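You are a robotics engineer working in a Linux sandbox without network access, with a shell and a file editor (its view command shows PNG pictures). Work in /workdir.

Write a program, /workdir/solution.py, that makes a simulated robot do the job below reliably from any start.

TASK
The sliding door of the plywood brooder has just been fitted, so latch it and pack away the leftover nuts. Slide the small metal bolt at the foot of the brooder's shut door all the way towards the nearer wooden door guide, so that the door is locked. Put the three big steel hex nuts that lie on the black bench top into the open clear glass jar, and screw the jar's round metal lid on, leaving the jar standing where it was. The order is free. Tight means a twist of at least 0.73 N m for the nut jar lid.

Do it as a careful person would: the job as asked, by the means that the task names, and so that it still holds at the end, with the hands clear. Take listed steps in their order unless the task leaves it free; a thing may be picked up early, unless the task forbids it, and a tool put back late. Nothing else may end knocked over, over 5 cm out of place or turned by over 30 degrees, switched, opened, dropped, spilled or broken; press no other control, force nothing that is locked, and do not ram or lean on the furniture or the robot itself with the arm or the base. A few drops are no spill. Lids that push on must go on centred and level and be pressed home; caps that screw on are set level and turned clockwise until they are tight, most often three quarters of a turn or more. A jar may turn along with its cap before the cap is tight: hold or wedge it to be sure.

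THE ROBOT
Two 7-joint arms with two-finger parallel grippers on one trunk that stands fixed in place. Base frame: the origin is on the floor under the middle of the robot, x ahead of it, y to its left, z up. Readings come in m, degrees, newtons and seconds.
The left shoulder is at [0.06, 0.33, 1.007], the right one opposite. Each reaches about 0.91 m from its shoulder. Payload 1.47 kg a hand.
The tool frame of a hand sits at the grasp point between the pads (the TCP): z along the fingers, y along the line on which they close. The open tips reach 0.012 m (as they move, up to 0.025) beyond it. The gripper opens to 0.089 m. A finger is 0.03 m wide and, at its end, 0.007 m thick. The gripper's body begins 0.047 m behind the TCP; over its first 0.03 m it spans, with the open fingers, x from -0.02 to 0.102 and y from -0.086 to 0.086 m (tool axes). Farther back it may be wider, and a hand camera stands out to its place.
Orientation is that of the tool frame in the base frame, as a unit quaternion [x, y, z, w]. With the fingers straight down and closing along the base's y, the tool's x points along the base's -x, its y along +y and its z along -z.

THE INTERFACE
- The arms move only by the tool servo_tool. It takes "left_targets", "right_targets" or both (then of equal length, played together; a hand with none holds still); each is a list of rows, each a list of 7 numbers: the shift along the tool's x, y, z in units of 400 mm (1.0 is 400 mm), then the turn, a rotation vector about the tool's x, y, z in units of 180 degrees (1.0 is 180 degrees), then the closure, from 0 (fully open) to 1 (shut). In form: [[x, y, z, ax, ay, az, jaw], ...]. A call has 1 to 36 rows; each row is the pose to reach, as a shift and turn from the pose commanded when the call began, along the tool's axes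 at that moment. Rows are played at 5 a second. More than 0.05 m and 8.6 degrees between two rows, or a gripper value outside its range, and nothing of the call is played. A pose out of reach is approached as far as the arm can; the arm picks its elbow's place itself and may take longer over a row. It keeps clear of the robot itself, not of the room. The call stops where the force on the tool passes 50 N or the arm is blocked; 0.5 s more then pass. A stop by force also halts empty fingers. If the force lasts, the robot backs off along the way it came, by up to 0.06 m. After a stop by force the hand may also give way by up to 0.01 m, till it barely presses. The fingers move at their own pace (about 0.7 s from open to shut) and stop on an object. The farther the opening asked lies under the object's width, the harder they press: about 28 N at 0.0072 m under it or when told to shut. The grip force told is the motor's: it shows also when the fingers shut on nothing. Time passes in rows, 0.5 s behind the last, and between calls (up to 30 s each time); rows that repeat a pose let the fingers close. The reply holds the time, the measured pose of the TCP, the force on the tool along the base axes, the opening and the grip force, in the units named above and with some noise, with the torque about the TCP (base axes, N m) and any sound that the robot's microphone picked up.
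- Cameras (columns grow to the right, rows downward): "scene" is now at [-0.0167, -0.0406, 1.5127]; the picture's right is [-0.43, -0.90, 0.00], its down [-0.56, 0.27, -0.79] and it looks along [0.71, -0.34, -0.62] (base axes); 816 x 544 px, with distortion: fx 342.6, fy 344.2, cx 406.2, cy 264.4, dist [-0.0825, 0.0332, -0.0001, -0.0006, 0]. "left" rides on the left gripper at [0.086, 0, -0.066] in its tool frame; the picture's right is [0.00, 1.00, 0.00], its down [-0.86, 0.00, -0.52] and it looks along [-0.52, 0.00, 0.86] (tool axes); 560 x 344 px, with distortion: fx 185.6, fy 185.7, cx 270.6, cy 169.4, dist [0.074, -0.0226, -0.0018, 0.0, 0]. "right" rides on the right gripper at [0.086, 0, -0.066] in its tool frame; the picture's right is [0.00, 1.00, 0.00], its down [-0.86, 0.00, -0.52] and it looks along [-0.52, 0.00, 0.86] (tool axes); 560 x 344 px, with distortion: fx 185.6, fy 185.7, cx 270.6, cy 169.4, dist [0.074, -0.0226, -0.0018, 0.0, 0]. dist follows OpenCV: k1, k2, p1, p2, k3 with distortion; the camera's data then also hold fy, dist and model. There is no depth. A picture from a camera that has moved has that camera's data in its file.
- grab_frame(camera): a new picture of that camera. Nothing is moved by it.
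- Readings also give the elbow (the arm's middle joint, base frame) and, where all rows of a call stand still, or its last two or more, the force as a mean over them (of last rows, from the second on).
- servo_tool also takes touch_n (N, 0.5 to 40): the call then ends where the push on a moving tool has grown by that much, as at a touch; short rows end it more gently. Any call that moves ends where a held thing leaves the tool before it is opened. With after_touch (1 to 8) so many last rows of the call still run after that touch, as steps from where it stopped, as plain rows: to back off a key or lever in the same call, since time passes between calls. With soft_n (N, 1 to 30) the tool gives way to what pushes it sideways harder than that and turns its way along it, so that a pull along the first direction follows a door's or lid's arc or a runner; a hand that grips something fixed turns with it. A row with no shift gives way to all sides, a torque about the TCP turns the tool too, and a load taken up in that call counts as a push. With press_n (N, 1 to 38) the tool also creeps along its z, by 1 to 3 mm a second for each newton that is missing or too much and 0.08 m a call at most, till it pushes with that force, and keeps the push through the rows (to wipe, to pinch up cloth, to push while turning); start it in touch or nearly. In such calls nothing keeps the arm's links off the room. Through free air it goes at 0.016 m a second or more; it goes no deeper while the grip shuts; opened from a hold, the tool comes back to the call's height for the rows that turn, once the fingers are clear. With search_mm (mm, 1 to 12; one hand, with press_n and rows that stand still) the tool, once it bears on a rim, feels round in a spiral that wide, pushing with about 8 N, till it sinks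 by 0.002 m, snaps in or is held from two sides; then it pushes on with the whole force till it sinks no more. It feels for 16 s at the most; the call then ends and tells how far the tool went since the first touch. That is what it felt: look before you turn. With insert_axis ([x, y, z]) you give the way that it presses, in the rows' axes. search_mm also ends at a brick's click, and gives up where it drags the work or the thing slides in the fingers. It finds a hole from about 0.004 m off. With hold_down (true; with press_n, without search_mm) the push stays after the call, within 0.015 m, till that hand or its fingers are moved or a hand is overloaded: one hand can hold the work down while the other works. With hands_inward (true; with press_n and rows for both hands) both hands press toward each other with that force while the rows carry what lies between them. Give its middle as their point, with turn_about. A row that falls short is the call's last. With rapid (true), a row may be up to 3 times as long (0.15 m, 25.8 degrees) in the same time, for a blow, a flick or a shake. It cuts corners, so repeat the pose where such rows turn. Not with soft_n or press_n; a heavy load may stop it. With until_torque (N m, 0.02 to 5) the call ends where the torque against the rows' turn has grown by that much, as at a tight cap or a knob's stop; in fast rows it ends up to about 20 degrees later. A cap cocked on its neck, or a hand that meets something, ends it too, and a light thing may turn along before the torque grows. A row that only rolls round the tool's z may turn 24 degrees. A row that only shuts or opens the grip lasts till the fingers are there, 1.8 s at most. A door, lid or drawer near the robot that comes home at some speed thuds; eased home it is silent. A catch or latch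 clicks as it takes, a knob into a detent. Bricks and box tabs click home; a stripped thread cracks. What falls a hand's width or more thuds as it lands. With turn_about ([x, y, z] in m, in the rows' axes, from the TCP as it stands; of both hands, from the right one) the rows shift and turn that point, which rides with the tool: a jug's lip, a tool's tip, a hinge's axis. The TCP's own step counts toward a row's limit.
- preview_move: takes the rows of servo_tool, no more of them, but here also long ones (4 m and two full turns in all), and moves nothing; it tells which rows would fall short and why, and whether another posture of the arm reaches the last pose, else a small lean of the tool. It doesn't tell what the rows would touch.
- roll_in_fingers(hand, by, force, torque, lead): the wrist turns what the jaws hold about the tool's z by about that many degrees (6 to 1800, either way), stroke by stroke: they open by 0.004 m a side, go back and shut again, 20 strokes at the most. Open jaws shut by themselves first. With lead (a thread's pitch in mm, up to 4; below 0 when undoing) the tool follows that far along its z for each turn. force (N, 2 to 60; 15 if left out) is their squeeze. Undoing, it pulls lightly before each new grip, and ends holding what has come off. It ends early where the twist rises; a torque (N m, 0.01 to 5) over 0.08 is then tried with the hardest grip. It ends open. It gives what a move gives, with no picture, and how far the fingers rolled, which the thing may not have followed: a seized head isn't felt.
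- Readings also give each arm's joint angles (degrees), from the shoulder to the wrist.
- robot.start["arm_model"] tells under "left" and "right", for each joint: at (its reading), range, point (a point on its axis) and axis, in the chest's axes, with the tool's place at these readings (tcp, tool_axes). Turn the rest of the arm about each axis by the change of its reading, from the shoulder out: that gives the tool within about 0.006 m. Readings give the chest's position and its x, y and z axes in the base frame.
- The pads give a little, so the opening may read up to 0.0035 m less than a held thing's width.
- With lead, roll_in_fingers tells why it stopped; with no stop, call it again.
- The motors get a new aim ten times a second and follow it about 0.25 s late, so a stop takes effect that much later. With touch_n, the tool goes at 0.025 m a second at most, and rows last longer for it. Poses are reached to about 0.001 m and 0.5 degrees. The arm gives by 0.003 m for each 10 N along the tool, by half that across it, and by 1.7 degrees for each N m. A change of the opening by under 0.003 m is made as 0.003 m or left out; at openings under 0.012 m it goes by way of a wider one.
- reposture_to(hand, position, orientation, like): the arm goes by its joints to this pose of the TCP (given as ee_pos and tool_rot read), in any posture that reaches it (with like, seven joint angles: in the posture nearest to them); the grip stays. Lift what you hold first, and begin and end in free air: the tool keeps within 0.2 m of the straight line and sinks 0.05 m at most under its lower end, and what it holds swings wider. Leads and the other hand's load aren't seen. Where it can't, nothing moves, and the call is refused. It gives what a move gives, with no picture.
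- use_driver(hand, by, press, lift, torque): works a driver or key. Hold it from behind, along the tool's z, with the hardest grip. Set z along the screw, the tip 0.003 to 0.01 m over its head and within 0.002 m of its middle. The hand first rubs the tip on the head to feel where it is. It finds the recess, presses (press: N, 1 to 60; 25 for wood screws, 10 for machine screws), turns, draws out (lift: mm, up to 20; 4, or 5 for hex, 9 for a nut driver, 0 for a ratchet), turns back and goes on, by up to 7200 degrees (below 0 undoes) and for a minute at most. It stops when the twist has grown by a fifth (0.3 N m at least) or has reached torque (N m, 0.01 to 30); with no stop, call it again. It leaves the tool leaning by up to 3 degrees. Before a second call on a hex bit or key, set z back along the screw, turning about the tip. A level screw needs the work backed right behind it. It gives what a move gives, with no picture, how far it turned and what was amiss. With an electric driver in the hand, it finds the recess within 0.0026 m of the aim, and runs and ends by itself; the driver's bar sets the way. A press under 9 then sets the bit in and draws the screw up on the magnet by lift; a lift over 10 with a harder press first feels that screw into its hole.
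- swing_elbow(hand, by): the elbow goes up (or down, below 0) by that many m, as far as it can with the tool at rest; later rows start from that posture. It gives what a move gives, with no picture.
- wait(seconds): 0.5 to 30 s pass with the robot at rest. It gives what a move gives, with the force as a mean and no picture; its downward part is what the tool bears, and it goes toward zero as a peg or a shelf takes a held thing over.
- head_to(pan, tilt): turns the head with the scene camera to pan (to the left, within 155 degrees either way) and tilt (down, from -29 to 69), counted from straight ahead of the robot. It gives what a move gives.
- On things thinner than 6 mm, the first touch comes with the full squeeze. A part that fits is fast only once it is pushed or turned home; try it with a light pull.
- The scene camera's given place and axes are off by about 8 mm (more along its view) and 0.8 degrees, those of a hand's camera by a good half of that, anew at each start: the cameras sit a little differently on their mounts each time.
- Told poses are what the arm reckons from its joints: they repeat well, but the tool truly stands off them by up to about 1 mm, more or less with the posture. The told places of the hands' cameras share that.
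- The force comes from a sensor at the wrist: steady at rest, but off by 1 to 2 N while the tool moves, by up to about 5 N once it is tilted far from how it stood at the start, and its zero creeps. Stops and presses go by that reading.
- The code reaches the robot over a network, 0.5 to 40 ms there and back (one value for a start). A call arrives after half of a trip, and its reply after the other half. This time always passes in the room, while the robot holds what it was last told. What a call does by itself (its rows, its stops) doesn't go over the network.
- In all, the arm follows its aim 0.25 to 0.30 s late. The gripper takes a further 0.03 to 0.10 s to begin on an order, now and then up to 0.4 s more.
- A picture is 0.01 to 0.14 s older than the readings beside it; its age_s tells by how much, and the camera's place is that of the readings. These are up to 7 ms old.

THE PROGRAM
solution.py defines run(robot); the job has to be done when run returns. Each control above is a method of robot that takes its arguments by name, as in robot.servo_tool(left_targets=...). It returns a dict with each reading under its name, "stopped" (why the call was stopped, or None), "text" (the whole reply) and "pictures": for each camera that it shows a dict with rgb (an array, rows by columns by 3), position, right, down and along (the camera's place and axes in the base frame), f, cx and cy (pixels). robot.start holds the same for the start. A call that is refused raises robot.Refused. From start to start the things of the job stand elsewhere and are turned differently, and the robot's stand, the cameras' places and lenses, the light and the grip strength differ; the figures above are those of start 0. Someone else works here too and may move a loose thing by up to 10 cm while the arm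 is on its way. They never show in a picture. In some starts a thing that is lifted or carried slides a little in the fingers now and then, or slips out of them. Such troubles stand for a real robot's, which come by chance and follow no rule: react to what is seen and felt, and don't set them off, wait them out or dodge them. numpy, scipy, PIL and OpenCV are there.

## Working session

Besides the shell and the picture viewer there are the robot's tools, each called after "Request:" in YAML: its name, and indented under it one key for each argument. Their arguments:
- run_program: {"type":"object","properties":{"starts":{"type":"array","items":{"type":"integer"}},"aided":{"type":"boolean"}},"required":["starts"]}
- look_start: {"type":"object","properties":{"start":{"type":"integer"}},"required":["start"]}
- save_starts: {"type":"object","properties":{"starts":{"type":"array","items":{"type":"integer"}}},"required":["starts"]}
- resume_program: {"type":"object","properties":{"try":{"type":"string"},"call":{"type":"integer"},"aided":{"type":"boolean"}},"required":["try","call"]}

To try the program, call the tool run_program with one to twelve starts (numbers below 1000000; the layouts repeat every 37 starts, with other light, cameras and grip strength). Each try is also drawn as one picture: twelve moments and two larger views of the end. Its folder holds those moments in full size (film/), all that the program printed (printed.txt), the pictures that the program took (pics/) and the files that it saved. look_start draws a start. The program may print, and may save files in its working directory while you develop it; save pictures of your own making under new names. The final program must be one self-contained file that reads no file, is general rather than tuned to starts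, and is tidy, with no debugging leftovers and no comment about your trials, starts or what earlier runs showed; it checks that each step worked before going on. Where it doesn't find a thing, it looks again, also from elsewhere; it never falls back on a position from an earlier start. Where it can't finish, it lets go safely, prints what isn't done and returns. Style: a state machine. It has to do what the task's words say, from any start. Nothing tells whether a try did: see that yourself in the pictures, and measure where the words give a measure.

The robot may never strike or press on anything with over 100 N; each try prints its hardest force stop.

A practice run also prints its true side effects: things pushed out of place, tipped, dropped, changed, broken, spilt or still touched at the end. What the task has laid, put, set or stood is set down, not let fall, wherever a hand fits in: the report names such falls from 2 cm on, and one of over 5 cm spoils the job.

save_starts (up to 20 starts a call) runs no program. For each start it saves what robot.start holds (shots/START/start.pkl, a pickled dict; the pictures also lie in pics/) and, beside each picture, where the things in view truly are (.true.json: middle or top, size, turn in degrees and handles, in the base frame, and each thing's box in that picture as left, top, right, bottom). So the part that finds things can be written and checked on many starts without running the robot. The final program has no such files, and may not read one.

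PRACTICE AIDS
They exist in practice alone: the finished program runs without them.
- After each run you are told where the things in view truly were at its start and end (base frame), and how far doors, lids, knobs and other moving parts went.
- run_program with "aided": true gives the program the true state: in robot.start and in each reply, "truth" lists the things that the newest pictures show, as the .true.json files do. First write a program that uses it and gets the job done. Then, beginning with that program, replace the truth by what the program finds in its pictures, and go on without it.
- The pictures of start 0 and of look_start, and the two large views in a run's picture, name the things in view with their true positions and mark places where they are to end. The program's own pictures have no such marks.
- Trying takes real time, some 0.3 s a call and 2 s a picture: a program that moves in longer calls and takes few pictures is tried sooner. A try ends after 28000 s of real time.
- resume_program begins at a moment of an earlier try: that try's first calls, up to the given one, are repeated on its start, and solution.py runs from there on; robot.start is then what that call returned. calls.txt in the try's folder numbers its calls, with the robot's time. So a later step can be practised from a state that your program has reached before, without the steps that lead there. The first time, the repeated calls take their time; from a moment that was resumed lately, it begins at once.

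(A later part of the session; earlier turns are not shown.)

```bash
cd /workdir && cat src/50_job.py
```

```text
# ---------------------------------------------------------------- the job

class State(Enum):
    SEARCH = auto()
    MAKE_ROOM = auto()
    CALIBRATE = auto()
    SURVEY = auto()
    CHOOSE = auto()
    LATCH = auto()
    FETCH_NUT = auto()
    DROP_NUT = auto()
    FETCH_LID = auto()
    SEAT_LID = auto()
    HOLD_JAR = auto()
    SCREW_LID = auto()
    RECOVER = auto()
    FINISH = auto()
    END = auto()


class OutOfReach(Setback):
    """The arm has no clear way to do what was asked of it."""


class Job:
    """The state machine: each state is the method of its name, and returns the next state."""

    PATIENCE = 8        # setbacks allowed in any one state

    def __init__(self, robot):
        self.rig = Rig(robot)
        self.worker, self.helper = self.rig.arms
        self.rng = np.random.default_rng(0)
        self.setbacks = Counter()
        self.frame = None
        self.nuts, self.lid, self.jar = [], None, None      # the middles of their tops
        self.doubted = []       # places where a close look missed what the survey had found
        self.travel = 0.0       # of the bolt
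        self.nuts_in_jar = 0
        self.capped = False
        self.twist = 0.0        # the most that the lid has taken, N m
        self.surveyed = False   # whether nothing was handled since the last survey

    def run(self):
        state = State.SEARCH
        while state is not State.END:
            try:
                state = getattr(self, state.name.lower())()
            except Setback as setback:
                print(f'{state.name}: {setback}')
                state = self.after_setback(state, setback)
        undone = self.undone()
        print('Not done: ' + '; '.join(undone) + '.' if undone else
              f'Done: door latched, nuts in the jar, lid tightened to {self.twist:.2f} N m.')

    def after_setback(self, state, setback):
        self.setbacks[state] += 1
        if state is State.FINISH:
            return State.END
        if self.setbacks[state] > self.PATIENCE or self.frame is None:
            return State.FINISH
        if isinstance(setback, OutOfReach) and not self.worker.load:
            self.worker, self.helper = self.helper, self.worker
        return State.RECOVER

    def undone(self):
        checks = [(self.latched, 'the door is not latched'),
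                  (self.nuts_in_jar >= NUT_COUNT and not self.nuts,
                   f'only {self.nuts_in_jar} nuts are known to be in the jar'),
                  (self.capped, 'the lid is not on the jar'),
                  (self.twist >= TIGHT, 'the lid is not tight')]
        return [complaint for done, complaint in checks if not done]

    @property
    def latched(self):
        return self.travel > BOLT_TRAVEL - 0.0025

    # ------------------------------------------------------------ getting about

    def planner(self, arm, opening=FULL_OPENING, without=None, other_arm=None):
        """A planner for an arm among the known things, leaving out the one at a given place."""
        things = [(nut, NUT_RADIUS + 0.003, nut[2]) for nut in self.nuts]
        things += [(top, LID_RADIUS + 0.004, top[2]) for top in (self.lid, self.jar) if top is not None]
        things = [thing for thing in things if without is None or flat_distance(thing[0], without) > 0.01]
        if self.jar is None:
            things.append((self.frame.to_base(BENCH_MIDDLE), 0.2, BENCH_HEIGHT + JAR_HEIGHT + 0.007))
        if other_arm is None:
            other_arm = (self.helper if arm is self.worker else self.worker).balls()
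        return Planner(Space(arm.chain, opening, self.frame, BENCH_HEIGHT, things, other_arm), self.rng)

    def start_on(self, arm, options, purpose, **surroundings):
        """Takes an arm to the beginning of the best of these paths, and returns that path."""
        plan = self.planner(arm, **surroundings).choose(arm.q, options)
        if plan is None:
            raise OutOfReach(f'the {arm.side} arm has no clear way to {purpose}')
        arm.begin(plan)
        return plan.poses

    def park(self, arm):
        self.start_on(arm, parking_options(arm, self.frame.to_base(BENCH_MIDDLE)), 'stand aside')

    def view_from(self, aim, distance, azimuth, leans):
        self.start_on(self.worker, viewpoints(self.frame, aim, distance, azimuth, leans), 'a viewpoint')
        return self.worker.look()

    def bench_views(self):
        """Three views of the bench from different sides, varied after setbacks."""
        off = (0, 25, -25)[sum(self.setbacks.values()) % 3]
        return [self.view_from(BENCH_MIDDLE, distance, azimuth + off, leans)
                for distance, azimuth, leans in ((0.38, 125, (-15, -5, 5)), (0.3, 20, (-15, -5, -25)),
                                                 (0.33, -60, (-15, -25, -5)))]

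    def door_view(self):
        return self.view_from([0.04, 0.0, 0.94], 0.27, 90, (20, 10, 30))

    # ------------------------------------------------------------ looking

    def on_bench(self, place):
        local = self.frame.to_local(place)[:2]
        return np.all((WORK_AREA[0] < local) & (local < WORK_AREA[1]))

    def find(self, views, response, least, height, near=None, reach=0.3):
        """The places on the bench where views show a thing whose top is at this height above it."""
        middle = self.frame.to_base(BENCH_MIDDLE) if near is None else near
        middle = np.append(middle[:2], BENCH_HEIGHT + height)
        return [place for place, _ in locate(views, response, least, middle, reach, self.on_bench)]

    def take_stock(self, views):
        """Notes where these views show the jar, the lid and the nuts."""
        lids = self.find(views, LID.response, LID.least, LID.height)
        jars = [] if not lids else self.find(views, rim_response, RIM_LEAST, JAR_HEIGHT)
        capped = not lids
        if capped:
            lids = jars = self.find(views, LID.response, LID.least, CAPPED_HEIGHT)
        if not jars:
            raise Setback('the jar is not to be seen' if lids else 'the lid is not to be seen')
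        self.lid, self.jar, self.capped = None if capped else lids[0], jars[0], capped
        nuts = self.find(views, NUT.response, NUT.least, NUT.height)
        self.nuts = [nut for nut in nuts if flat_distance(nut, self.jar) > JAR_RADIUS + 0.008][:NUT_COUNT]
        self.surveyed = True

    def confirm(self, view, name, response, least, top):
        """The exact place of a thing that ought to lie at top; a setback if it has gone."""
        found = self.find([view], response, least, top[2] - BENCH_HEIGHT, top, 0.012)
        if found and flat_distance(found[0], top) < 0.005:
            return found[0]
        if any(flat_distance(place, top) < 0.004 for place in self.doubted):
            return top
        self.doubted.append(top)
        raise Setback(f'the {name} is not seen where it was')

    def watch_jar(self, view):
        """Makes sure that the open jar has not been put in the hand's way."""
        jars = self.find([view], rim_response, RIM_LEAST + 0.1, JAR_HEIGHT)
        if jars and flat_distance(jars[0], self.jar) > 0.008:
            raise Setback('the jar has been moved')

    # ------------------------------------------------------------ states: finding things

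    def search(self):
        views = [self.rig.view_of(picture) for picture in self.rig.robot.start['pictures'].values()]
        for pan in (0, 0, 50, -50, 100, -100, None):
            guess, sure = find_brooder(views)
            if sure:
                self.frame = guess
                middle = guess.to_base(BENCH_MIDDLE)
                self.worker, self.helper = sorted(
                    self.rig.arms, key=lambda arm: flat_distance(arm.chain.shoulder, middle))
                return State.MAKE_ROOM
            if pan is not None:
                views = views[-3:] + self.look_round(guess, pan)
        raise Setback('the brooder is not to be seen')

    def look_round(self, guess, pan):
        """New pictures with the hands high above all furniture, facing where the door may be."""
        for arm in self.rig.arms:
            arm.move(arm.pose.at_height(max(arm.pose.p[2], CLEAR_HEIGHT)))
        for arm, other in (self.rig.arms, self.rig.arms[::-1]):
            options = [Option(self.rng.random() + abs(off) / 45 + abs(x - 0.05) * 3,
                              [Pose(guess.to_base([x, y, CLEAR_HEIGHT]),
                                    guess.R @ hand_axes((90 + off) * DEG, 15 * DEG))])
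                       for x, y, off in product((-0.15, 0.05), (0.2, 0.3, 0.4), range(-90, 91, 30))]
            space = Space(arm.chain, arm.opening, guess, CLEAR_HEIGHT - 0.45, [], other.balls())
            for plan in Planner(space, self.rng).direct(arm.q, options)[:1]:
                arm.begin(plan)
        x, y, _ = guess.to_base(BENCH_MIDDLE)
        self.rig.call('head_to', pan=float(np.clip(np.arctan2(y, x) / DEG + pan, -120, 120)), tilt=42.0)
        return [self.rig.look(camera) for camera in ('scene', *SIDES)]

    def make_room(self):
        self.park(self.helper)
        return State.CALIBRATE if self.worker.mount_error is None else State.SURVEY

    def calibrate(self):
        views = [self.door_view()] + self.bench_views()
        mount_error = calibrate(views, self.frame)
        self.frame = refine_brooder(views, self.frame)
        self.worker.mount_error = mount_error
        self.take_stock(views[1:])
        return State.CHOOSE

    def survey(self):
        self.take_stock(self.bench_views())
        return State.CHOOSE

    def choose(self):
        if not self.latched:
            return State.LATCH
        if self.nuts and not self.capped:
            return State.FETCH_NUT
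        if not self.surveyed:
            return State.SURVEY
        if not self.capped:
            if self.nuts_in_jar < NUT_COUNT and self.setbacks[State.CHOOSE] < 3:
                raise Setback('a nut is missing')
            return State.FETCH_LID
        return State.HOLD_JAR if self.twist < TIGHT else State.FINISH

    # ------------------------------------------------------------ states: the bolt

    def latch(self):
        arm, along = self.worker, -self.frame.R[:, 0]
        arm.grip(0.0)
        _, ready, home, away = self.start_on(arm, latch_options(self.frame, self.travel), 'the bolt',
                                             opening=0.0)
        if not self.capped:
            self.watch_jar(arm.look())
        if arm.feel(ready, 5):
            raise Setback('the fingers met something beside the knob')
        for _ in range(3):
            arm.feel(home.shifted(0.008 * along), 12, step=0.002)
            if (arm.pose.p - home.p) @ along > -0.001:
                break
        arm.move(arm.pose.shifted(-0.005 * along), away, step=0.02)
        arm.grip(FULL_OPENING)
        travel = bolt_travel([self.view_from(KNOB_OPEN, 0.19, 90, (5, 15, -5))], self.frame)
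        if travel is None:
            raise Setback('the knob is not to be seen')
        self.travel = travel
        if not self.latched:
            raise Setback(f'the bolt has gone only {travel * 1000:.0f} mm')
        return State.CHOOSE

    # ------------------------------------------------------------ states: carrying

    def fetch(self, part, top):
        """Takes up the part that lies at top, and lifts it to the height for carrying."""
        arm = self.worker
        arm.grip(part.opening)
        above, grasp, *_ = self.start_on(arm, carry_options(part, top, self.jar), f'the {part.name}',
                                         opening=part.opening, without=top)
        view = arm.look()
        self.watch_jar(view)
        seen = self.confirm(view, part.name, part.response, part.least, top)
        grasp = grasp.shifted(seen - top)
        self.surveyed = False
        arm.move(grasp.shifted(0.1 * UP))
        if arm.feel(grasp, 5) and arm.pose.p[2] > grasp.p[2] + 0.003:
            raise Setback(f'the hand met something on its way down to the {part.name}')
        arm.grip(2 * part.radius - 0.012)
        if not arm.holds(2 * part.radius):
            raise Setback(f'the fingers did not get hold of the {part.name}')
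        arm.load = Load(part, seen, arm.pose)
        arm.move(arm.load.over(seen, CARRY_LIFT), step=0.02)
        self.check_load()

    def check_load(self):
        part = self.worker.load.part
        if not self.worker.holds(2 * part.radius):
            raise Setback(f'the {part.name} has slipped out of the fingers')

    def bring_to_jar(self):
        """Carries the load over the jar, following the jar if it has been moved."""
        arm, misses = self.worker, 0
        for _ in range(6):
            _, above, _ = self.start_on(arm, delivery_options(arm.load, self.jar, misses), 'the jar',
                                        opening=arm.opening)
            self.check_load()
            jars = self.find([arm.look()], rim_response, RIM_LEAST, JAR_HEIGHT, self.jar, 0.15)
            misses = 0 if jars else misses + 1
            if jars:
                shift, self.jar = jars[0] - self.jar, jars[0]
                if np.linalg.norm(shift) < 0.005:
                    arm.move(above.shifted(shift), step=0.02)
                    return above.shifted(shift)
        raise Setback('the jar is not to be seen near its place')

    def fetch_nut(self):
        self.fetch(NUT, self.nuts[0])
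        del self.nuts[0]
        return State.DROP_NUT

    def drop_nut(self):
        arm = self.worker
        above = self.bring_to_jar()
        mouth = above.at_height(arm.load.grasp.p[2] + NUT.rise)
        if arm.feel(mouth, 3) and arm.pose.p[2] > mouth.p[2] + 0.006:
            raise Setback('the hand met something over the jar')
        self.check_load()
        arm.grip(2 * NUT_RADIUS + 0.008)
        arm.load = None
        self.nuts_in_jar += 1
        arm.move(above, step=0.02)
        return State.CHOOSE

    def fetch_lid(self):
        self.fetch(LID, self.lid)
        self.lid = None
        return State.SEAT_LID

    def seat_lid(self):
        arm = self.worker
        above = self.bring_to_jar()
        seat = above.at_height(arm.load.grasp.p[2] + LID.rise)
        arm.move(seat.shifted(0.013 * UP), step=0.015, within=0.0007)
        touched = arm.feel(seat.shifted(-0.006 * UP), 4, step=0.002)
        self.check_load()
        if not touched or arm.pose.p[2] > seat.p[2] + 0.003:
            raise Setback('the lid did not sink onto the neck')
        arm.grip(FULL_OPENING)
        arm.load = None
        arm.move(above, step=0.015)
        return State.SURVEY

    # ------------------------------------------------------------ states: screwing

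    def hold_jar(self):
        arm, top = self.helper, self.jar

        def leaves_room(plan):
            centres, radii, _ = arm.chain.balls(plan.end[None], 2 * JAR_RADIUS)
            planner = self.planner(self.worker, without=top, other_arm=(centres[0], radii))
            strokes = stroke_options(top)
            return bool(planner.direct(self.worker.q, strokes) or planner.postured(self.worker.q, strokes))

        self.view_from(self.frame.to_local(top), 0.3, 0, (0, -10, 10))
        arm.grip(FULL_OPENING)
        plan = self.planner(arm).choose(arm.q, hold_options(top), leaves_room)
        if plan is None:
            raise OutOfReach(f'the {arm.side} arm has no clear way to hold the jar')
        arm.begin(plan)
        _, near, hold = plan.poses
        self.confirm(self.worker.look(), 'jar', LID.response, LID.least, top)
        arm.move(near, step=0.02)
        seen = self.confirm(self.worker.look(), 'jar', LID.response, LID.least, top)
        self.surveyed = False
        if arm.feel(hold.shifted(seen - top), 4):
            raise Setback('the holding hand met something')
        arm.grip(2 * JAR_RADIUS + 0.003)
        arm.grip(2 * JAR_RADIUS - 0.015)
        if not arm.holds(2 * JAR_RADIUS):
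            raise Setback('the holding hand did not get hold of the jar')
        self.jar = self.confirm(self.worker.look(), 'jar', LID.response, LID.least, seen)
        return State.SCREW_LID

    def screw_lid(self):
        arm, top = self.worker, self.jar
        above, start, _, end = self.start_on(arm, stroke_options(top), 'turn the lid', without=top)
        stroke = start.offset(end)[1]
        if arm.feel(start, 5):
            raise Setback('the hand met something on its way down to the lid')
        turned = 0.0
        while turned < 720 * DEG:
            zero = self.twist_on(arm, top)
            arm.grip(2 * LID_RADIUS - 0.015)
            if not arm.holds(2 * LID_RADIUS):
                raise Setback('the fingers did not get hold of the lid')
            begin = arm.pose
            arc = [begin.swung(top, -angle).shifted(-(0.001 + LEAD * angle) * UP)
                   for angle in np.linspace(0, stroke, int(stroke / (4 * DEG)) + 1)]
            stopped = arm.play(arc, until_torque=0.45)
            turned += begin.offset(arm.pose)[1]
            if stopped:
                self.tighten(arm, top, zero)
            arm.grip(FULL_OPENING)
            if self.twist >= TIGHT:
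                break
            arm.move(start.shifted(-min(0.003, LEAD * turned) * UP))
        self.let_go()
        self.park(self.helper)
        return State.SURVEY

    @staticmethod
    def twist_on(arm, axis):
        """The torque on a hand about the upright through a point, anticlockwise from above."""
        return float((arm.reading('torque') + np.cross(arm.pose.p - axis, arm.reading('force')))[2])

    def tighten(self, arm, top, zero):
        for _ in range(16):
            arm.play([arm.pose.swung(top, -1.5 * DEG)] * 3)
            self.twist = max(self.twist, self.twist_on(arm, top) - zero)
            if self.twist >= TIGHT_AIM:
                break

    # ------------------------------------------------------------ states: getting clear

    def let_go(self):
        """Sets down what is carried, opens both hands and draws them back to a safe height."""
        for arm in sorted(self.rig.arms, key=lambda arm: arm.pose.R[2, 2]):
            if arm.load and arm.holds(2 * arm.load.part.radius):
                self.put_back(arm)
            arm.load = None
            if arm.pose.p[2] < SAFE_HEIGHT - 0.005:
                if arm.reading('gripper_force') > 8 and arm.opening > 0.005:
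                    arm.grip(arm.opening + 0.018)
                level = abs(arm.pose.R[2, 2]) < 0.5
                near_door = self.frame is not None and self.frame.to_local(arm.pose.p)[1] < 0.06
                back = arm.pose.shifted(-(0.085 if level else 0.04 if near_door else 0) * arm.pose.R[:, 2])
                arm.move(back, back.at_height(max(back.p[2], SAFE_HEIGHT)), step=0.015)
            arm.grip(FULL_OPENING)

    def put_back(self, arm):
        load = arm.load
        arm.move(arm.pose.at_height(max(arm.pose.p[2], load.grasp.p[2] + CARRY_LIFT)))
        options = [Option(0, [load.over(load.place, CARRY_LIFT), load.grasp])]
        self.start_on(arm, options, f'put the {load.part.name} back', opening=arm.opening,
                      without=load.place)
        arm.feel(load.grasp.shifted(-0.002 * UP), 4)

    def recover(self):
        self.let_go()
        return State.MAKE_ROOM

    def finish(self):
        self.let_go()
        return State.END


def run(robot):
    Job(robot).run()
```

```bash
cd /workdir && cat src/21_brooder.py src/22_calibrate.py src/24_things.py
```

```text
# ---------------------------------------------------------------- finding the brooder

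def peak_of(response):
    """The highest value of a map, and its column and row to a fraction of a cell."""
    row, column = np.unravel_index(np.argmax(response), response.shape)
    place = np.array([column, row], float)
    if 0 < row < response.shape[0] - 1 and 0 < column < response.shape[1] - 1:
        for axis, (a, b, c) in enumerate((response[row, column - 1:column + 2],
                                          response[row - 1:row + 2, column])):
            place[axis] += 0.5 * (a - c) / min(a - 2 * b + c, -1e-9)
    return float(response[row, column]), place


def bench_corners(views, count=8):
    """Frames in which the grey bench top would lie in a corner of two wooden walls."""
    step = 0.01
    points = grid_of([0.3, 0.0, BENCH_HEIGHT], 1.1, step)
    evidence = sum((2 * view.sample(view.steel, points) - 1) * view.shows(points) for view in views)
    evidence = np.clip(evidence, -1.5, 1.5).astype(np.float32)
    pivot = np.array([0.2, 0.1, 0.0])
    yaws = np.arange(0, 360, 3) * DEG
    scores = []
    for yaw in yaws:
        x, y, _ = np.moveaxis(grid_of(np.zeros(3), 0.42, step) @ turn(UP, yaw) + pivot, -1, 0)
        kernel = np.zeros(x.shape, np.float32)
        for weight, x0, x1, y0, y1 in ((1.0, -0.05, 0.31, 0.03, 0.28),
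                                       (-0.4, -0.12, 0.40, -0.08, 0.01),
                                       (-0.4, 0.33, 0.41, 0.01, 0.36)):
            part = (x0 < x) & (x < x1) & (y0 < y) & (y < y1)
            kernel += weight * part / part.sum()
        scores.append(cv2.filter2D(evidence, -1, kernel, borderType=cv2.BORDER_CONSTANT))
    scores = np.array(scores)
    peaks = np.argwhere(scores == ndimage.maximum_filter(scores, (9, 7, 7), mode='wrap'))
    peaks = peaks[np.argsort(-scores[tuple(peaks.T)])[:count]]
    return [level_frame(*(points[row, column] - turn(UP, yaws[k]) @ pivot)[:2], yaws[k])
            for k, row, column in peaks]


def dark_spots(view):
    """The contrast of small dark spots on plain wood, such as screw heads; zero elsewhere."""
    spots = np.zeros_like(view.grey)
    for radius in (3, 5, 8):
        shade = np.log(blur(view.grey, radius / 5) + 4)
        around = np.array([np.roll(shade, np.round(radius * heading(angle)[:2]).astype(int), (0, 1))
                           for angle in np.arange(12) * 30 * DEG])
        spots = np.maximum(spots, around.min(0) - shade - 0.3 * np.ptp(around, axis=0))
    return spots * (blur(view.steel, 5) < 0.6) * view.open


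def screw_marks(view):
    """One at and close to what may be a screw head, zero elsewhere."""
    return blur(cv2.dilate(np.minimum(dark_spots(view) / 0.12, 1), np.ones((3, 3))), 0.6)


def fit_screws(views, marks, frame, shift, step, swing, lifts=(0.0,)):
    """The frame near this one that lays the door guides' screws on marks, and their sum there."""
    shifts = grid_of(np.zeros(3), shift, step).reshape(-1, 1, 3)
    middle = frame.to_base(SCREWS.mean(0))
    facing = [(view, own) for view, own in zip(views, marks) if frame.to_local(view.camera.p)[1] > 0.03]
    best = (frame, 0.0)
    for angle, lift in product(np.linspace(-swing, swing, 15), lifts if facing else ()):
        turned = frame.swung(middle, angle)
        screws = turned.to_base(SCREWS) + shifts + lift * UP
        hits = sum(view.sample(own, screws).sum(1) for view, own in facing) - 10 * abs(lift)
        if hits.max() > best[1]:
            best = (turned.shifted(shifts[hits.argmax(), 0]), hits.max())
    return best


def find_brooder(views):
    """The brooder's likeliest frame, good to a centimetre or two, and whether it is beyond doubt."""
    marks = [screw_marks(view) for view in views]
    found = []
    for corner in bench_corners(views):
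        fits = [fit_screws([view], [own], corner, 0.045, 0.003, 7 * DEG, np.linspace(-0.012, 0.012, 5))
                for view, own in zip(views, marks)]
        frame, weights = corner, 1e-6
        for fitted, hits in fits:
            weight = max(0.0, hits - 3.2) ** 2
            weights += weight
            frame = frame.towards(fitted, weight / weights)
        found.append((sum(max(0.0, hits - 2) for _, hits in fits), frame))
    support, frame = max(found, key=lambda entry: entry[0])
    rivals = [other for other, rival in found
              if frame.offset(rival)[0] > 0.06 or frame.offset(rival)[1] > 15 * DEG]
    return frame, support > 2.5 + max(rivals + [1.5])


def refine_brooder(views, frame):
    """The brooder's frame to a millimetre, from calibrated views."""
    frame, hits = fit_screws(views, [screw_marks(view) for view in views], frame, 0.035, 0.002, 4 * DEG)
    if hits < 5:
        raise Setback('the door guides are not where they seemed to be')
    spots = [blur(dark_spots(view), 0.7) for view in views]
    return fit_screws(views, spots, frame, 0.004, 0.0004, 1.0 * DEG)[0]


def bolt_travel(views, frame):
    """How far the bolt's knob has been slid from its open place, or None if it is not seen."""
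    travels = np.arange(-0.006, BOLT_TRAVEL + 0.006, 0.0005)
    profiles = []
    for view in views:
        line = frame.to_base(KNOB_OPEN - travels[:, None] * [1, 0, 0])
        knobs = line[:, None] + grid_of(np.zeros(3), 0.002, 0.001).reshape(-1, 3)
        beside = [knobs + side * 0.009 * frame.R[:, 0] for side in (-1, 1)]
        if all(view.shows(points).all() for points in beside):
            knob, *wood = (view.sample(view.blueness, points).mean(1) for points in [knobs] + beside)
            profiles.append(knob - np.mean(wood, axis=0))
    profile = np.mean(profiles, axis=0) if profiles else np.zeros(1)
    return travels[profile.argmax()] if profile.max() > 0.08 else None


# ---------------------------------------------------------------- calibrating a hand's camera

def scratch_matches(views, frame, reach):
    """Pixels of two views each that show the same scratches on the bench."""
    step, half = 0.001, 16
    centre = [*WORK_AREA.mean(0), BENCH_HEIGHT]
    points = frame.to_base(grid_of(centre, 0.26, step))
    textures, usable = [], []
    for view in views:
        detail = view.sample(view.grey, points, cv2.INTER_CUBIC)
        detail = blur(detail, 0.8) - blur(detail, 3.5)
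        textures.append(detail / (np.sqrt(blur(detail ** 2, 5)) + 1.0))
        on_bench = view.shows(points) & (blur(view.sample(view.steel, points), 3) > 0.5)
        usable.append(ndimage.minimum_filter(on_bench, 2 * half + 1, mode='constant'))
    matches = []
    wide = half + reach
    for a, b in combinations(range(len(views)), 2):
        for row, column in product(range(wide, len(points) - wide, 18), repeat=2):
            if usable[a][row, column] and usable[b][row, column]:
                patch = textures[a][row - half:row + half + 1, column - half:column + half + 1]
                window = textures[b][row - wide:row + wide + 1, column - wide:column + wide + 1]
                likeness, place = peak_of(cv2.matchTemplate(window, patch, cv2.TM_CCOEFF_NORMED))
                if likeness > 0.45:
                    shift = frame.R[:, :2] @ (place - reach) * step
                    here = points[row, column]
                    matches.append((a, b, *views[a].project(here), *views[b].project(here + shift)))
    return np.array(matches).reshape(-1, 6)


def calibrate(views, frame):
    """Finds how a hand's camera sits on its mount, so that its views of the bench agree."""
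    usual = np.array([0.004, 0.004, 0.008] + [0.5 * DEG] * 3)

    def misfit(error, matches):
        ends = np.zeros((2, len(matches), 2))
        for index, view in enumerate(views):
            view.correct(error)
            for end in (0, 1):
                own = matches[:, end] == index
                ends[end, own] = view.at_height(matches[own, 2 + 2 * end:4 + 2 * end], BENCH_HEIGHT)[:, :2]
        return np.concatenate([(ends[0] - ends[1]).ravel() / 0.0004, error / usual])

    error = np.zeros(6)
    for reach, scales in ((22, (6, 2)), (4, (1,))):
        for view in views:
            view.correct(error)
        matches = scratch_matches(views, frame, reach)
        for scale in scales:
            error = least_squares(misfit, error, x_scale=usual, loss='cauchy', f_scale=scale,
                                  args=(matches,)).x
    agreeing = np.linalg.norm(misfit(error, matches)[:-6].reshape(-1, 2), axis=1) < 2
    if agreeing.sum() < 20:
        raise Setback('the views of the bench do not agree')
    return error


# ---------------------------------------------------------------- finding the loose things

RIM_LEAST = 0.47


class Layer:
    """A view redrawn on a plane, a millimetre to the cell, where round things look round."""

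    STEP, RIM = 0.001, 45

    def __init__(self, view, plane, half):
        self.plane, self.half = plane, round(half / self.STEP)
        points = plane.to_base(grid_of(np.zeros(3), (self.half + self.RIM) * self.STEP, self.STEP))
        self.colour = np.log(blur(np.maximum(view.sample(view.rgb, points, cv2.INTER_CUBIC), 0), 0.8) + 4)
        self.shown = view.shows(points)

    def circle(self, image, radius, count):
        """For each cell the image's values at evenly spread points on a circle round it."""
        size = 2 * self.half + 1
        middle = self.half + self.RIM
        places = middle + radius / self.STEP * np.array(
            [heading(angle)[:2] for angle in np.linspace(0, 2 * np.pi, count, endpoint=False)])
        image = np.ascontiguousarray(image, np.float32)
        return np.array([cv2.getRectSubPix(image, (size, size), tuple(place)) for place in places])

    def sees(self, radius, count):
        return self.circle(self.shown, radius, count) > 0.99


def nut_response(layer):
    """High at the middle of an even, pale ring that has a darker hole and darker surroundings."""
    blue = layer.colour[..., 2]
    pale = blue - layer.colour[..., 0]
    ring = np.sort(layer.circle(blue, 0.0098, 12), axis=0)
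    over_hole = ring[1] - layer.circle(blue, 0.002, 4).mean(0)
    over_bench = ring[1] - np.median(layer.circle(blue, 0.018, 12), axis=0)
    paler = layer.circle(pale, 0.0098, 12).mean(0) - np.median(layer.circle(pale, 0.019, 12), axis=0)
    score = np.tanh(np.minimum(np.minimum(over_hole, over_bench), 3 * paler) / 0.7)
    return score - 0.7 * (ring[-2] - ring[1]), layer.sees(0.017, 12).all(0)


def lid_response(layer):
    """High at the middle of an even disc that is brighter than its surroundings."""
    blue = layer.colour[..., 2]
    seen = layer.sees(LID_RADIUS + 0.003, 24)
    inside = layer.circle(blue, LID_RADIUS - 0.003, 24)
    edge = np.tanh((inside - layer.circle(blue, LID_RADIUS + 0.0015, 24)) / 0.5)
    uneven = np.abs(inside - layer.circle(blue, LID_RADIUS - 0.012, 24))
    count = seen.sum(0)
    return ((edge - 2 * np.minimum(uneven, 0.4)) * seen).sum(0) / np.maximum(count, 12), count >= 12


def rim_response(layer):
    """High at the middle of the thin, pale ring that the jar's mouth makes."""
    pale = layer.colour[..., 2] - 0.8 * layer.colour[..., 0]
    seen = layer.sees(NECK_RADIUS + 0.004, 60) & layer.sees(NECK_RADIUS - 0.004, 60)
    sides = np.maximum(*(layer.circle(pale, NECK_RADIUS + d, 60) for d in (-0.0037, 0.0037)))
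    ridge = np.tanh((layer.circle(pale, NECK_RADIUS, 60) - sides) / 0.045)
    count = seen.sum(0)
    return (ridge * seen).sum(0) / np.maximum(count, 36), count >= 20


def locate(views, response, least, centre, half, allowed=None):
    """The places at centre's height and near it where views show a thing, the clearest first."""
    plane = Pose(np.asarray(centre, float), np.eye(3))
    scores = [np.where(seen, score, 0) for score, seen in (response(Layer(v, plane, half)) for v in views)]
    score = np.sort(scores, axis=0)[-2:].mean(0)
    points = grid_of(centre, half, Layer.STEP)
    places = []
    for _ in range(12):
        peak = np.unravel_index(score.argmax(), score.shape)
        if score[peak] < least:
            break
        distance = flat_distance(points, points[peak])
        weights = np.maximum(score - 0.65 * score[peak], 0) * (distance < 0.006)
        place = np.tensordot(weights, points, 2) / weights.sum()
        if allowed is None or allowed(place):
            places.append((place, float(score[peak])))
        score[distance < 0.022] = 0
    return places
```

```bash
cd /workdir && cat exp/hook.py lib.py build.sh lg.sh ed.py; ls runs/012_start9 runs/012_start5; cat dev.py
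```

```text
# ======== dev hook
import pickle, traceback, re
_log = open('log.txt', 'w')
_job = [None]; _views = []; _n = [0]
def L(*a): print(*a, file=_log, flush=True)
def _f(v, k=3): return '[' + ' '.join(f'{x:.{k}f}' for x in np.ravel(v)) + ']'
def _loc(p): return _job[0].frame.to_local(p) if _job[0] and _job[0].frame is not None else np.array(p)
_call = Rig.call
def call(self, control, **a):
    r = _call(self, control, **a); _n[0] += 1
    side = 'left' if 'left_targets' in a or a.get('hand') == 'left' or a.get('camera') == 'left' else 'right'
    rd = self.readings; F = _job[0].frame.R if _job[0] and _job[0].frame is not None else np.eye(3)
    if control == 'grab_frame':
        L(f'  #{_n[0]} pic {a["camera"]}', *[f'{t["name"][-7:]}{_f(_loc(t["centre"]))}' + (f't{t["tilt"]}' if t.get('tilt') else '') + (f'now{t["now"]}' if 'bolt' in t['name'] else '') for t in r.get('truth', []) if 'nut' in t['name'] or 'bolt' in t['name']])
    else:
        rows = a.get(side + '_targets', [])
        L(f'  #{_n[0]} t{rd["clock"]:.0f} {control[:5]} {side[0]} n{len(rows)}', {k: v for k, v in a.items() if k in ('touch_n', 'until_torque', 'press_n')} or '', _f(_loc(rd[side + '_ee_pos']), 4), 'F', _f(np.array(rd[side + '_force']) @ F, 1), 'Tz', f'{rd[side + "_torque"][2]:.2f}', f'o{rd[side + "_opening"]:.4f} g{rd[side + "_gripper_force"]:.0f}', (r.get('stopped') or '')[:70], r.get('heard') or '')
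    return r
Rig.call = call
_look = Arm.look
def look(self):
    v = _look(self); _views.append((_n[0], v.camera.p, v.camera.R, v.focal, v.centre, v.dist, v.rgb.astype(np.uint8), v.open > 0.5, tuple(self.pose))); return v
Arm.look = look
def _wrap(name):
    fn = getattr(Job, name)
    def w(self):
        _job[0] = self; L(f'== {name} #{_n[0]} t{self.rig.readings["clock"]:.0f} worker {self.worker.side}')
        try: nxt = fn(self)
        except Setback as e: L('!! ', e); raise
        if name in ('survey', 'calibrate'): L('   stock nuts', [_f(_loc(n), 4) for n in self.nuts], 'lid', None if self.lid is None else _f(_loc(self.lid), 4), 'jar', _f(_loc(self.jar), 4), self.capped)
        if name == 'latch': L('   travel', self.travel)
        return nxt
    setattr(Job, name, w)
for _s in State:
    if _s is not State.END: _wrap(_s.name.lower())
_locate = locate
def locate(views, response, least, centre, half, allowed=None):
    r = _locate(views, response, least, centre, half, allowed)
    L('   see', response.__name__[:3], len(views), half, *[f'{_f(_loc(p), 4)}{s:.2f}' for p, s in r]); return r
_choose = Planner.choose
def choose(self, q, options, acceptable=None):
    p = _choose(self, q, options, acceptable)
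    L('   plan', None if p is None else f'cost {p.cost:.2f} route {len(p.route)} az {(p.poses[0].azimuth - np.arctan2(*self.space.frame.R[1::-1, 0])) / DEG % 360:.0f} lean {np.arccos(min(1, -p.poses[0].R[2, 2])) / DEG * np.sign(-p.poses[0].R[2, 0]):.0f}'); return p
Planner.choose = choose
_run = run
def run(robot):
    try: _run(robot)
    except Exception: L(traceback.format_exc()); raise
    finally:
        j = _job[0]
        pickle.dump(dict(views=_views, frame=None if j.frame is None else tuple(j.frame)), open('views.pkl', 'wb'))
import glob
def source(upto='99'):
    return ''.join(open(f).read() for f in sorted(glob.glob('/workdir/src/*.py')) if f.split('/')[-1][:2]<=upto)
exec(source())
from dev import *
import sv
def balls_of(st,qs=None,openings=None):
    cs,rs=[],[]
    for s in SIDES:
        ch=Chain(st,s); q=np.radians(st[s+'_joint angles'])
        c,r,_=ch.balls(q[None],st[s+'_opening']); cs.append(c[0]); rs.append(r)
    return np.concatenate(cs),np.concatenate(rs)
def start_views(st):
    b=balls_of(st)
    return [View(st['pictures'][c],b) for c in ['scene','left','right']]
def true_frame(s):
    o,R=room(s); return Pose(o,R)
def survey_views(s):
    d=sv.load(s); out=[]
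    for pic,p,R in d['views']:
        c,r,_=hand_balls(FULL_OPENING)
        out.append(View(pic,(Pose(p,R).to_base(c),r)))
    return out,d
def bgr(x): return np.ascontiguousarray(np.clip(x,0,255).astype(np.uint8)[...,::-1])
def calibrated(s):
    vs,d=survey_views(s); e=pickle.load(open('cal.pkl','rb'))[s]
    [v.correct(e) for v in vs]
    return vs,d
def truth_of(s):
    th=things(s); names=list(th)
    jar=[th[n] for n in names if 'jar' in n and 'lid' not in n][0]; lid=[th[n] for n in names if 'lid' in n][0]
    return np.array(th['nuts']),np.array(lid['centre']),np.array(jar['centre'])
def truth_of(s):
    th=things(s); F=true_frame(s)
    lid=th['nut jar lid']['centre'] if 'nut jar lid' in th else F.to_base([0.138,0.232,0.886])
    jar=th['nut jar']['centre'] if 'nut jar' in th else F.to_base([-0.002,0.232,0.931])
    nuts=th['nuts'] if len(th['nuts'])==3 else F.to_base([[-0.052,0.132,.886],[0.078,0.142,.886],[0.158,0.142,.886]])
    return np.array(nuts),np.array(lid),np.array(jar)
def run_views(run):
    d=pickle.load(open(f'{run}/views.pkl','rb')); out={}
    for n,p,R,f,c,dist,rgb,op,tool in d['views']:
        v=View(dict(position=p,right=R[:,0],down=R[:,1],along=R[:,2],f=f[0],fy=f[1],cx=c[0],cy=c[1],dist=dist,rgb=rgb))
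        v.open=op.astype(np.float32); v.tool=Pose(*tool); out[n]=v
    return out,Pose(*d['frame'])
def masked(v,gain=1.0):
    im=bgr(v.rgb*gain); e=cv2.morphologyEx(v.open,cv2.MORPH_GRADIENT,np.ones((2,2)))>0; im[e]=(0,255,0); return im
#!/bin/bash
# usage: build.sh [hook files...]
cd /workdir; cat src/*.py "$@" > solution.py; python3 -m py_compile solution.py && wc -l solution.py
#!/bin/bash
# lg.sh run from to : compact log
awk -v a=$2 -v b=$3 'NR>=a && NR<=b' $1/log.txt | sed 's/or bolt\[[^]]*\]now[-0-9.]*//; s/hex nut/N/g; s/nut jar/J/; s/jar lid/L/; s/the force on the tool changed by as much as was asked/TOUCH/; s/{.touch_n.: \([0-9]*\)}/tn\1/; s/0\.\([0-9]\)/.\1/g; s/ servo / /' | cut -c1-${4:-170}
def sub(f,a,b,n=1):
    p='/workdir/'+f; s=open(p).read(); assert a in s,(f,a[:60]); open(p,'w').write(s.replace(a,b) if n==0 else s.replace(a,b,n))
def between(f,a,b,new):
    p='/workdir/'+f; s=open(p).read(); i=s.index(a); j=s.index(b,i) if b else len(s); open(p,'w').write(s[:i]+new+s[j:])
runs/012_start5:
calls.txt
film.png
log.txt
printed.txt
solution.py
views.pkl

runs/012_start9:
calls.txt
film.png
log.txt
printed.txt
solution.py
views.pkl
import json,pickle,numpy as np,cv2,os
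from mont import montage
def load_start(s): return pickle.load(open(f'shots/{s%37}/start.pkl','rb'))
def things(s):
    th={'nuts':[]}
    for c in ['scene','left','right']:
        for t in json.load(open(f'shots/{s%37}/pics/000_{c}.true.json'))['things']:
            if 'hex nut' in t['name']:
                if t['centre'] not in th['nuts']: th['nuts'].append(t['centre'])
            else: th[t['name']]=t
    return th
def room(s):
    th=things(s); b=th['brooder door bolt']
    a=np.array(b['axis']); a/=np.linalg.norm(a)
    R=np.column_stack([a,np.cross([0,0,1],a),[0,0,1]])
    o=np.array(b['centre']); o[2]=0
    return o,R
def proj(c,P):
    P=np.asarray(P,float)-np.array(c['position'])
    x=P@np.array(c['right']);y=P@np.array(c['down']);z=P@np.array(c['along'])
    z=np.where(z<1e-3,np.nan,z)
    x=x/z;y=y/z
    k1,k2,p1,p2,k3=c['dist'];r2=x*x+y*y
    r2=np.where(r2>3.6,np.nan,r2)
    g=1+k1*r2+k2*r2*r2+k3*r2**3
    xd=x*g+2*p1*x*y+p2*(r2+2*x*x); yd=y*g+p1*(r2+2*y*y)+2*p2*x*y
    return np.stack([c['f']*xd+c['cx'],c['fy']*yd+c['cy']],-1)
def rect(c,o,u,v,ur,vr,res):
    U,V=np.meshgrid(np.arange(ur[0],ur[1],res*np.sign(ur[1]-ur[0])),np.arange(vr[0],vr[1],res*np.sign(vr[1]-vr[0])))
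    uv=np.nan_to_num(proj(c,o+U[...,None]*u+V[...,None]*v),nan=-10).astype(np.float32)
    return cv2.remap(np.ascontiguousarray(c['rgb'][...,::-1]),uv[...,0],uv[...,1],cv2.INTER_CUBIC)
def grid(im,ur,vr,res,step=0.05):
    im=im.copy()
    for k in range(-40,40):
        t=k*step
        x=int(round((t-ur[0])/res*np.sign(ur[1]-ur[0]))); y=int(round((t-vr[0])/res*np.sign(vr[1]-vr[0])))
        if 0<=x<im.shape[1]: im[::4,x]=(0,255,0); cv2.putText(im,f'{t*100:.0f}',(x+1,10),0,0.35,(0,255,255),1)
        if 0<=y<im.shape[0]: im[y,::4]=(0,255,0); cv2.putText(im,f'{t*100:.0f}',(1,y-1),0,0.35,(0,255,255),1)
    return im
def loadpic(f):
    c=json.load(open(f[:-4]+'.json')); c['rgb']=cv2.imread(f)[...,::-1].copy(); return c
```

```bash
cd /workdir && cat runs/012_start9/printed.txt; ./lg.sh runs/012_start9 1 75
```

```text
LATCH: the bolt has gone only 1 mm
RECOVER: the right hand fell short by 0.010 m
LATCH: the bolt has gone only 3 mm
RECOVER: the right hand fell short by 0.009 m
LATCH: the bolt has gone only 2 mm
RECOVER: the right hand fell short by 0.009 m
LATCH: the bolt has gone only 4 mm
RECOVER: the right hand fell short by 0.005 m
LATCH: the bolt has gone only 4 mm
RECOVER: the right hand fell short by 0.009 m
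LATCH: the bolt has gone only 6 mm
RECOVER: the right hand fell short by 0.006 m
LATCH: the bolt has gone only 7 mm
RECOVER: the right hand fell short by 0.006 m
LATCH: the bolt has gone only 8 mm
RECOVER: the right hand fell short by 0.006 m
LATCH: the bolt has gone only 9 mm
Not done: the door is not latched; only 0 nuts are known to be in the jar; the lid is not on the jar; the lid is not tight.
== search #0 t0 worker left
== make_room #0 t0 worker right
   plan cost .36 route 0 az 135 lean 0
  #1 t3 l n8  [-.1390 .7320 1.1999] F [-.2 -.1 .1] Tz .00 o.0887 g0  
== calibrate #1 t3 worker right
   plan cost .64 route 0 az 105 lean 30
  #2 t7 r n16  [.0132 .1022 1.0914] F [-.1 .3 .2] Tz .01 o.0887 g0  
  #3 pic right  N[.076 .138 .886] J[-.005 .228 .931] N[.156 .139 .886] N[-.054 .128 .886] L[.135 .229 .886]
   plan cost 1.67 route 0 az 140 lean 5
  #4 t9 r n7  [-.0031 .2520 1.1606] F [-.4 -.4 -.5] Tz .01 o.0887 g0  
  #5 pic right  N[.076 .138 .886] J[-.005 .228 .931] N[.156 .139 .886] N[-.054 .128 .886] L[.135 .229 .886]
   plan cost 1.14 route 1 az 20 lean -15
  #6 t12 repos r n0  [.0184 .2167 1.1255] F [.1 -.2 .0] Tz .00 o.0887 g0  
  #7 t14 repos r n0  [.0325 .1901 1.0911] F [-.1 -.6 -.1] Tz .03 o.0887 g0  
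  #8 t14 r n2  [.0330 .1899 1.0919] F [.1 -.6 -.1] Tz .02 o.0887 g0  
  #9 pic right  N[.076 .138 .886] J[-.005 .228 .931] N[.156 .139 .886] N[-.054 .128 .886] L[.135 .229 .886]
   plan cost .39 route 0 az 300 lean -25
  #10 t18 r n12  [.0263 .2581 1.1144] F [-.4 -.1 -.2] Tz .01 o.0887 g0  
  #11 pic right  N[.076 .138 .886] J[-.005 .228 .931] N[.156 .139 .886] N[-.054 .128 .886] L[.135 .229 .886]
   see lid 3 .3 [.1373 .2321 .8930].90
   see rim 3 .3 [-.0021 .2314 .9830].88
   see nut 3 .3 [-.0520 .1319 .8930].96 [.0775 .1420 .8930].88 [.1575 .1424 .8930].87
   stock nuts ['[-.0520 .1319 .8930]', '[.0775 .1420 .8930]', '[.1575 .1424 .8930]'] lid [.1373 .2321 .8930] jar [-.0021 .2314 .9830] False
== choose #11 t18 worker right
== latch #11 t18 worker right
  #12 t23 r n4  [.0288 .2618 1.1144] F [-.1 -.2 .0] Tz .01 o.0000 g16  
   plan cost 1.16 route 0 az 360 lean 0
  #13 t26 r n10  [.0357 .0993 1.0385] F [-.5 .8 -.1] Tz .04 o.0000 g16  
  #14 pic right  N[.078 .142 .886] J[-.003 .232 .931] N[.158 .143 .886] N[-.052 .132 .886] L[.137 .232 .886]
   see rim 1 .3
  #15 t34 r n34 tn5 [.0345 .0269 .9325] F [-.4 .9 -.1] Tz .04 o.0000 g17  
  #16 t36 r n20 tn12 [.0278 .0276 .9325] F [1.1 .6 -.5] Tz .06 o.0000 g14 stopped in row 8 (right hand): the force on the tool changed by as muc 
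  #17 t37 r n17 tn12 [.0273 .0277 .9325] F [1.3 .9 -.3] Tz .04 o.0000 g14 stopped in row 5 (right hand): the force on the tool changed by as muc 
  #18 t39 r n17 tn12 [.0273 .0276 .9325] F [1.1 1.0 .0] Tz .05 o.0000 g14 stopped in row 5 (right hand): the force on the tool changed by as muc 
  #19 t41 r n9  [.0056 .0987 1.0395] F [-.3 .8 -.3] Tz .03 o.0000 g17  
  #20 t43 r n4  [.0054 .0986 1.0392] F [-.2 1.1 -.3] Tz .02 o.0887 g0  
   plan cost 2.94 route 0 az 90 lean 15
  #21 t47 r n14  [.0078 .0295 1.0271] F [-.4 .1 .4] Tz .02 o.0887 g0  
  #22 pic right  N[.078 .142 .886] J[-.003 .232 .931] N[.158 .143 .886] N[-.052 .132 .886] L[.137 .232 .886]
!!  the bolt has gone only 1 mm
== recover #22 t47 worker right
  #23 t48 l n4  [-.1352 .7360 1.2001] F [-.3 -.0 .3] Tz .00 o.0887 g0  
  #24 t50 r n5  [.0069 .0373 1.0538] F [-.1 .2 -.2] Tz .00 o.0887 g0  
  #25 t50 r n2  [.0061 .0381 1.0544] F [-.3 -.0 -.3] Tz .01 o.0887 g0  
  #26 t51 r n2  [.0058 .0382 1.0552] F [-.1 .1 -.3] Tz .00 o.0887 g0  
!!  the right hand fell short by .010 m
== recover #26 t51 worker right
  #27 t53 l n4  [-.1352 .7360 1.2001] F [.2 .1 .5] Tz -.01 o.0887 g0  
  #28 t54 r n4  [.0060 .0382 1.0553] F [-.1 .2 -.5] Tz .00 o.0887 g0  
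== make_room #28 t54 worker right
   plan cost .00 route 0 az 135 lean 0
  #29 t55 l n2  [-.1352 .7360 1.2001] F [-.1 .1 .1] Tz -.01 o.0887 g0  
== survey #29 t55 worker right
   plan cost 2.58 route 1 az 150 lean 5
  #30 t57 repos r n0  [-.0103 .2412 1.1608] F [-.1 -.1 .3] Tz -.01 o.0887 g0  
  #31 t58 r n2  [-.0105 .2396 1.1595] F [.0 -.3 -.2] Tz .01 o.0887 g0  
  #32 pic right  N[.078 .142 .886] J[-.003 .232 .931] N[.158 .143 .886] N[-.052 .132 .886] L[.137 .232 .886]
   plan cost 1.09 route 0 az 355 lean -15
  #33 t63 r n22  [.0304 .2032 1.0909] F [-.1 -.7 -.1] Tz .03 o.0887 g0  
  #34 pic right  N[.078 .142 .886] J[-.003 .232 .931] N[.158 .143 .886] N[-.052 .132 .886] L[.137 .232 .886]
   plan cost .54 route 0 az 290 lean -25
  #35 t66 r n10  [.0374 .2638 1.1140] F [-.4 .1 -.3] Tz .02 o.0887 g0  
  #36 pic right  N[.078 .142 .886] J[-.003 .232 .931] N[.158 .143 .886] N[-.052 .132 .886] L[.137 .232 .886]
   see lid 3 .3 [.1372 .2322 .8930].91
   see rim 3 .3 [-.0019 .2316 .9830].86
   see nut 3 .3 [-.0520 .1320 .8930].90 [.1576 .1425 .8930].90 [.0776 .1421 .8930].87
   stock nuts ['[-.0520 .1320 .8930]', '[.1576 .1425 .8930]', '[.0776 .1421 .8930]'] lid [.1372 .2322 .8930] jar [-.0019 .2316 .9830] False
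== choose #36 t66 worker right
== latch #36 t66 worker right
  #37 t70 r n4  [.0373 .2637 1.1138] F [-.2 .1 -.3] Tz .01 o.0000 g11  
   plan cost 1.18 route 0 az 360 lean 0
  #38 t73 r n11  [.0336 .0990 1.0385] F [-.4 .8 -.5] Tz .03 o.0000 g11  
  #39 pic right  N[.078 .142 .886] J[-.003 .232 .931] N[.158 .143 .886] N[-.052 .132 .886] L[.137 .232 .886]
   see rim 1 .3
  #40 t81 r n34 tn5 [.0341 .0265 .9318] F [-.3 .8 -.5] Tz .03 o.0000 g11  
```

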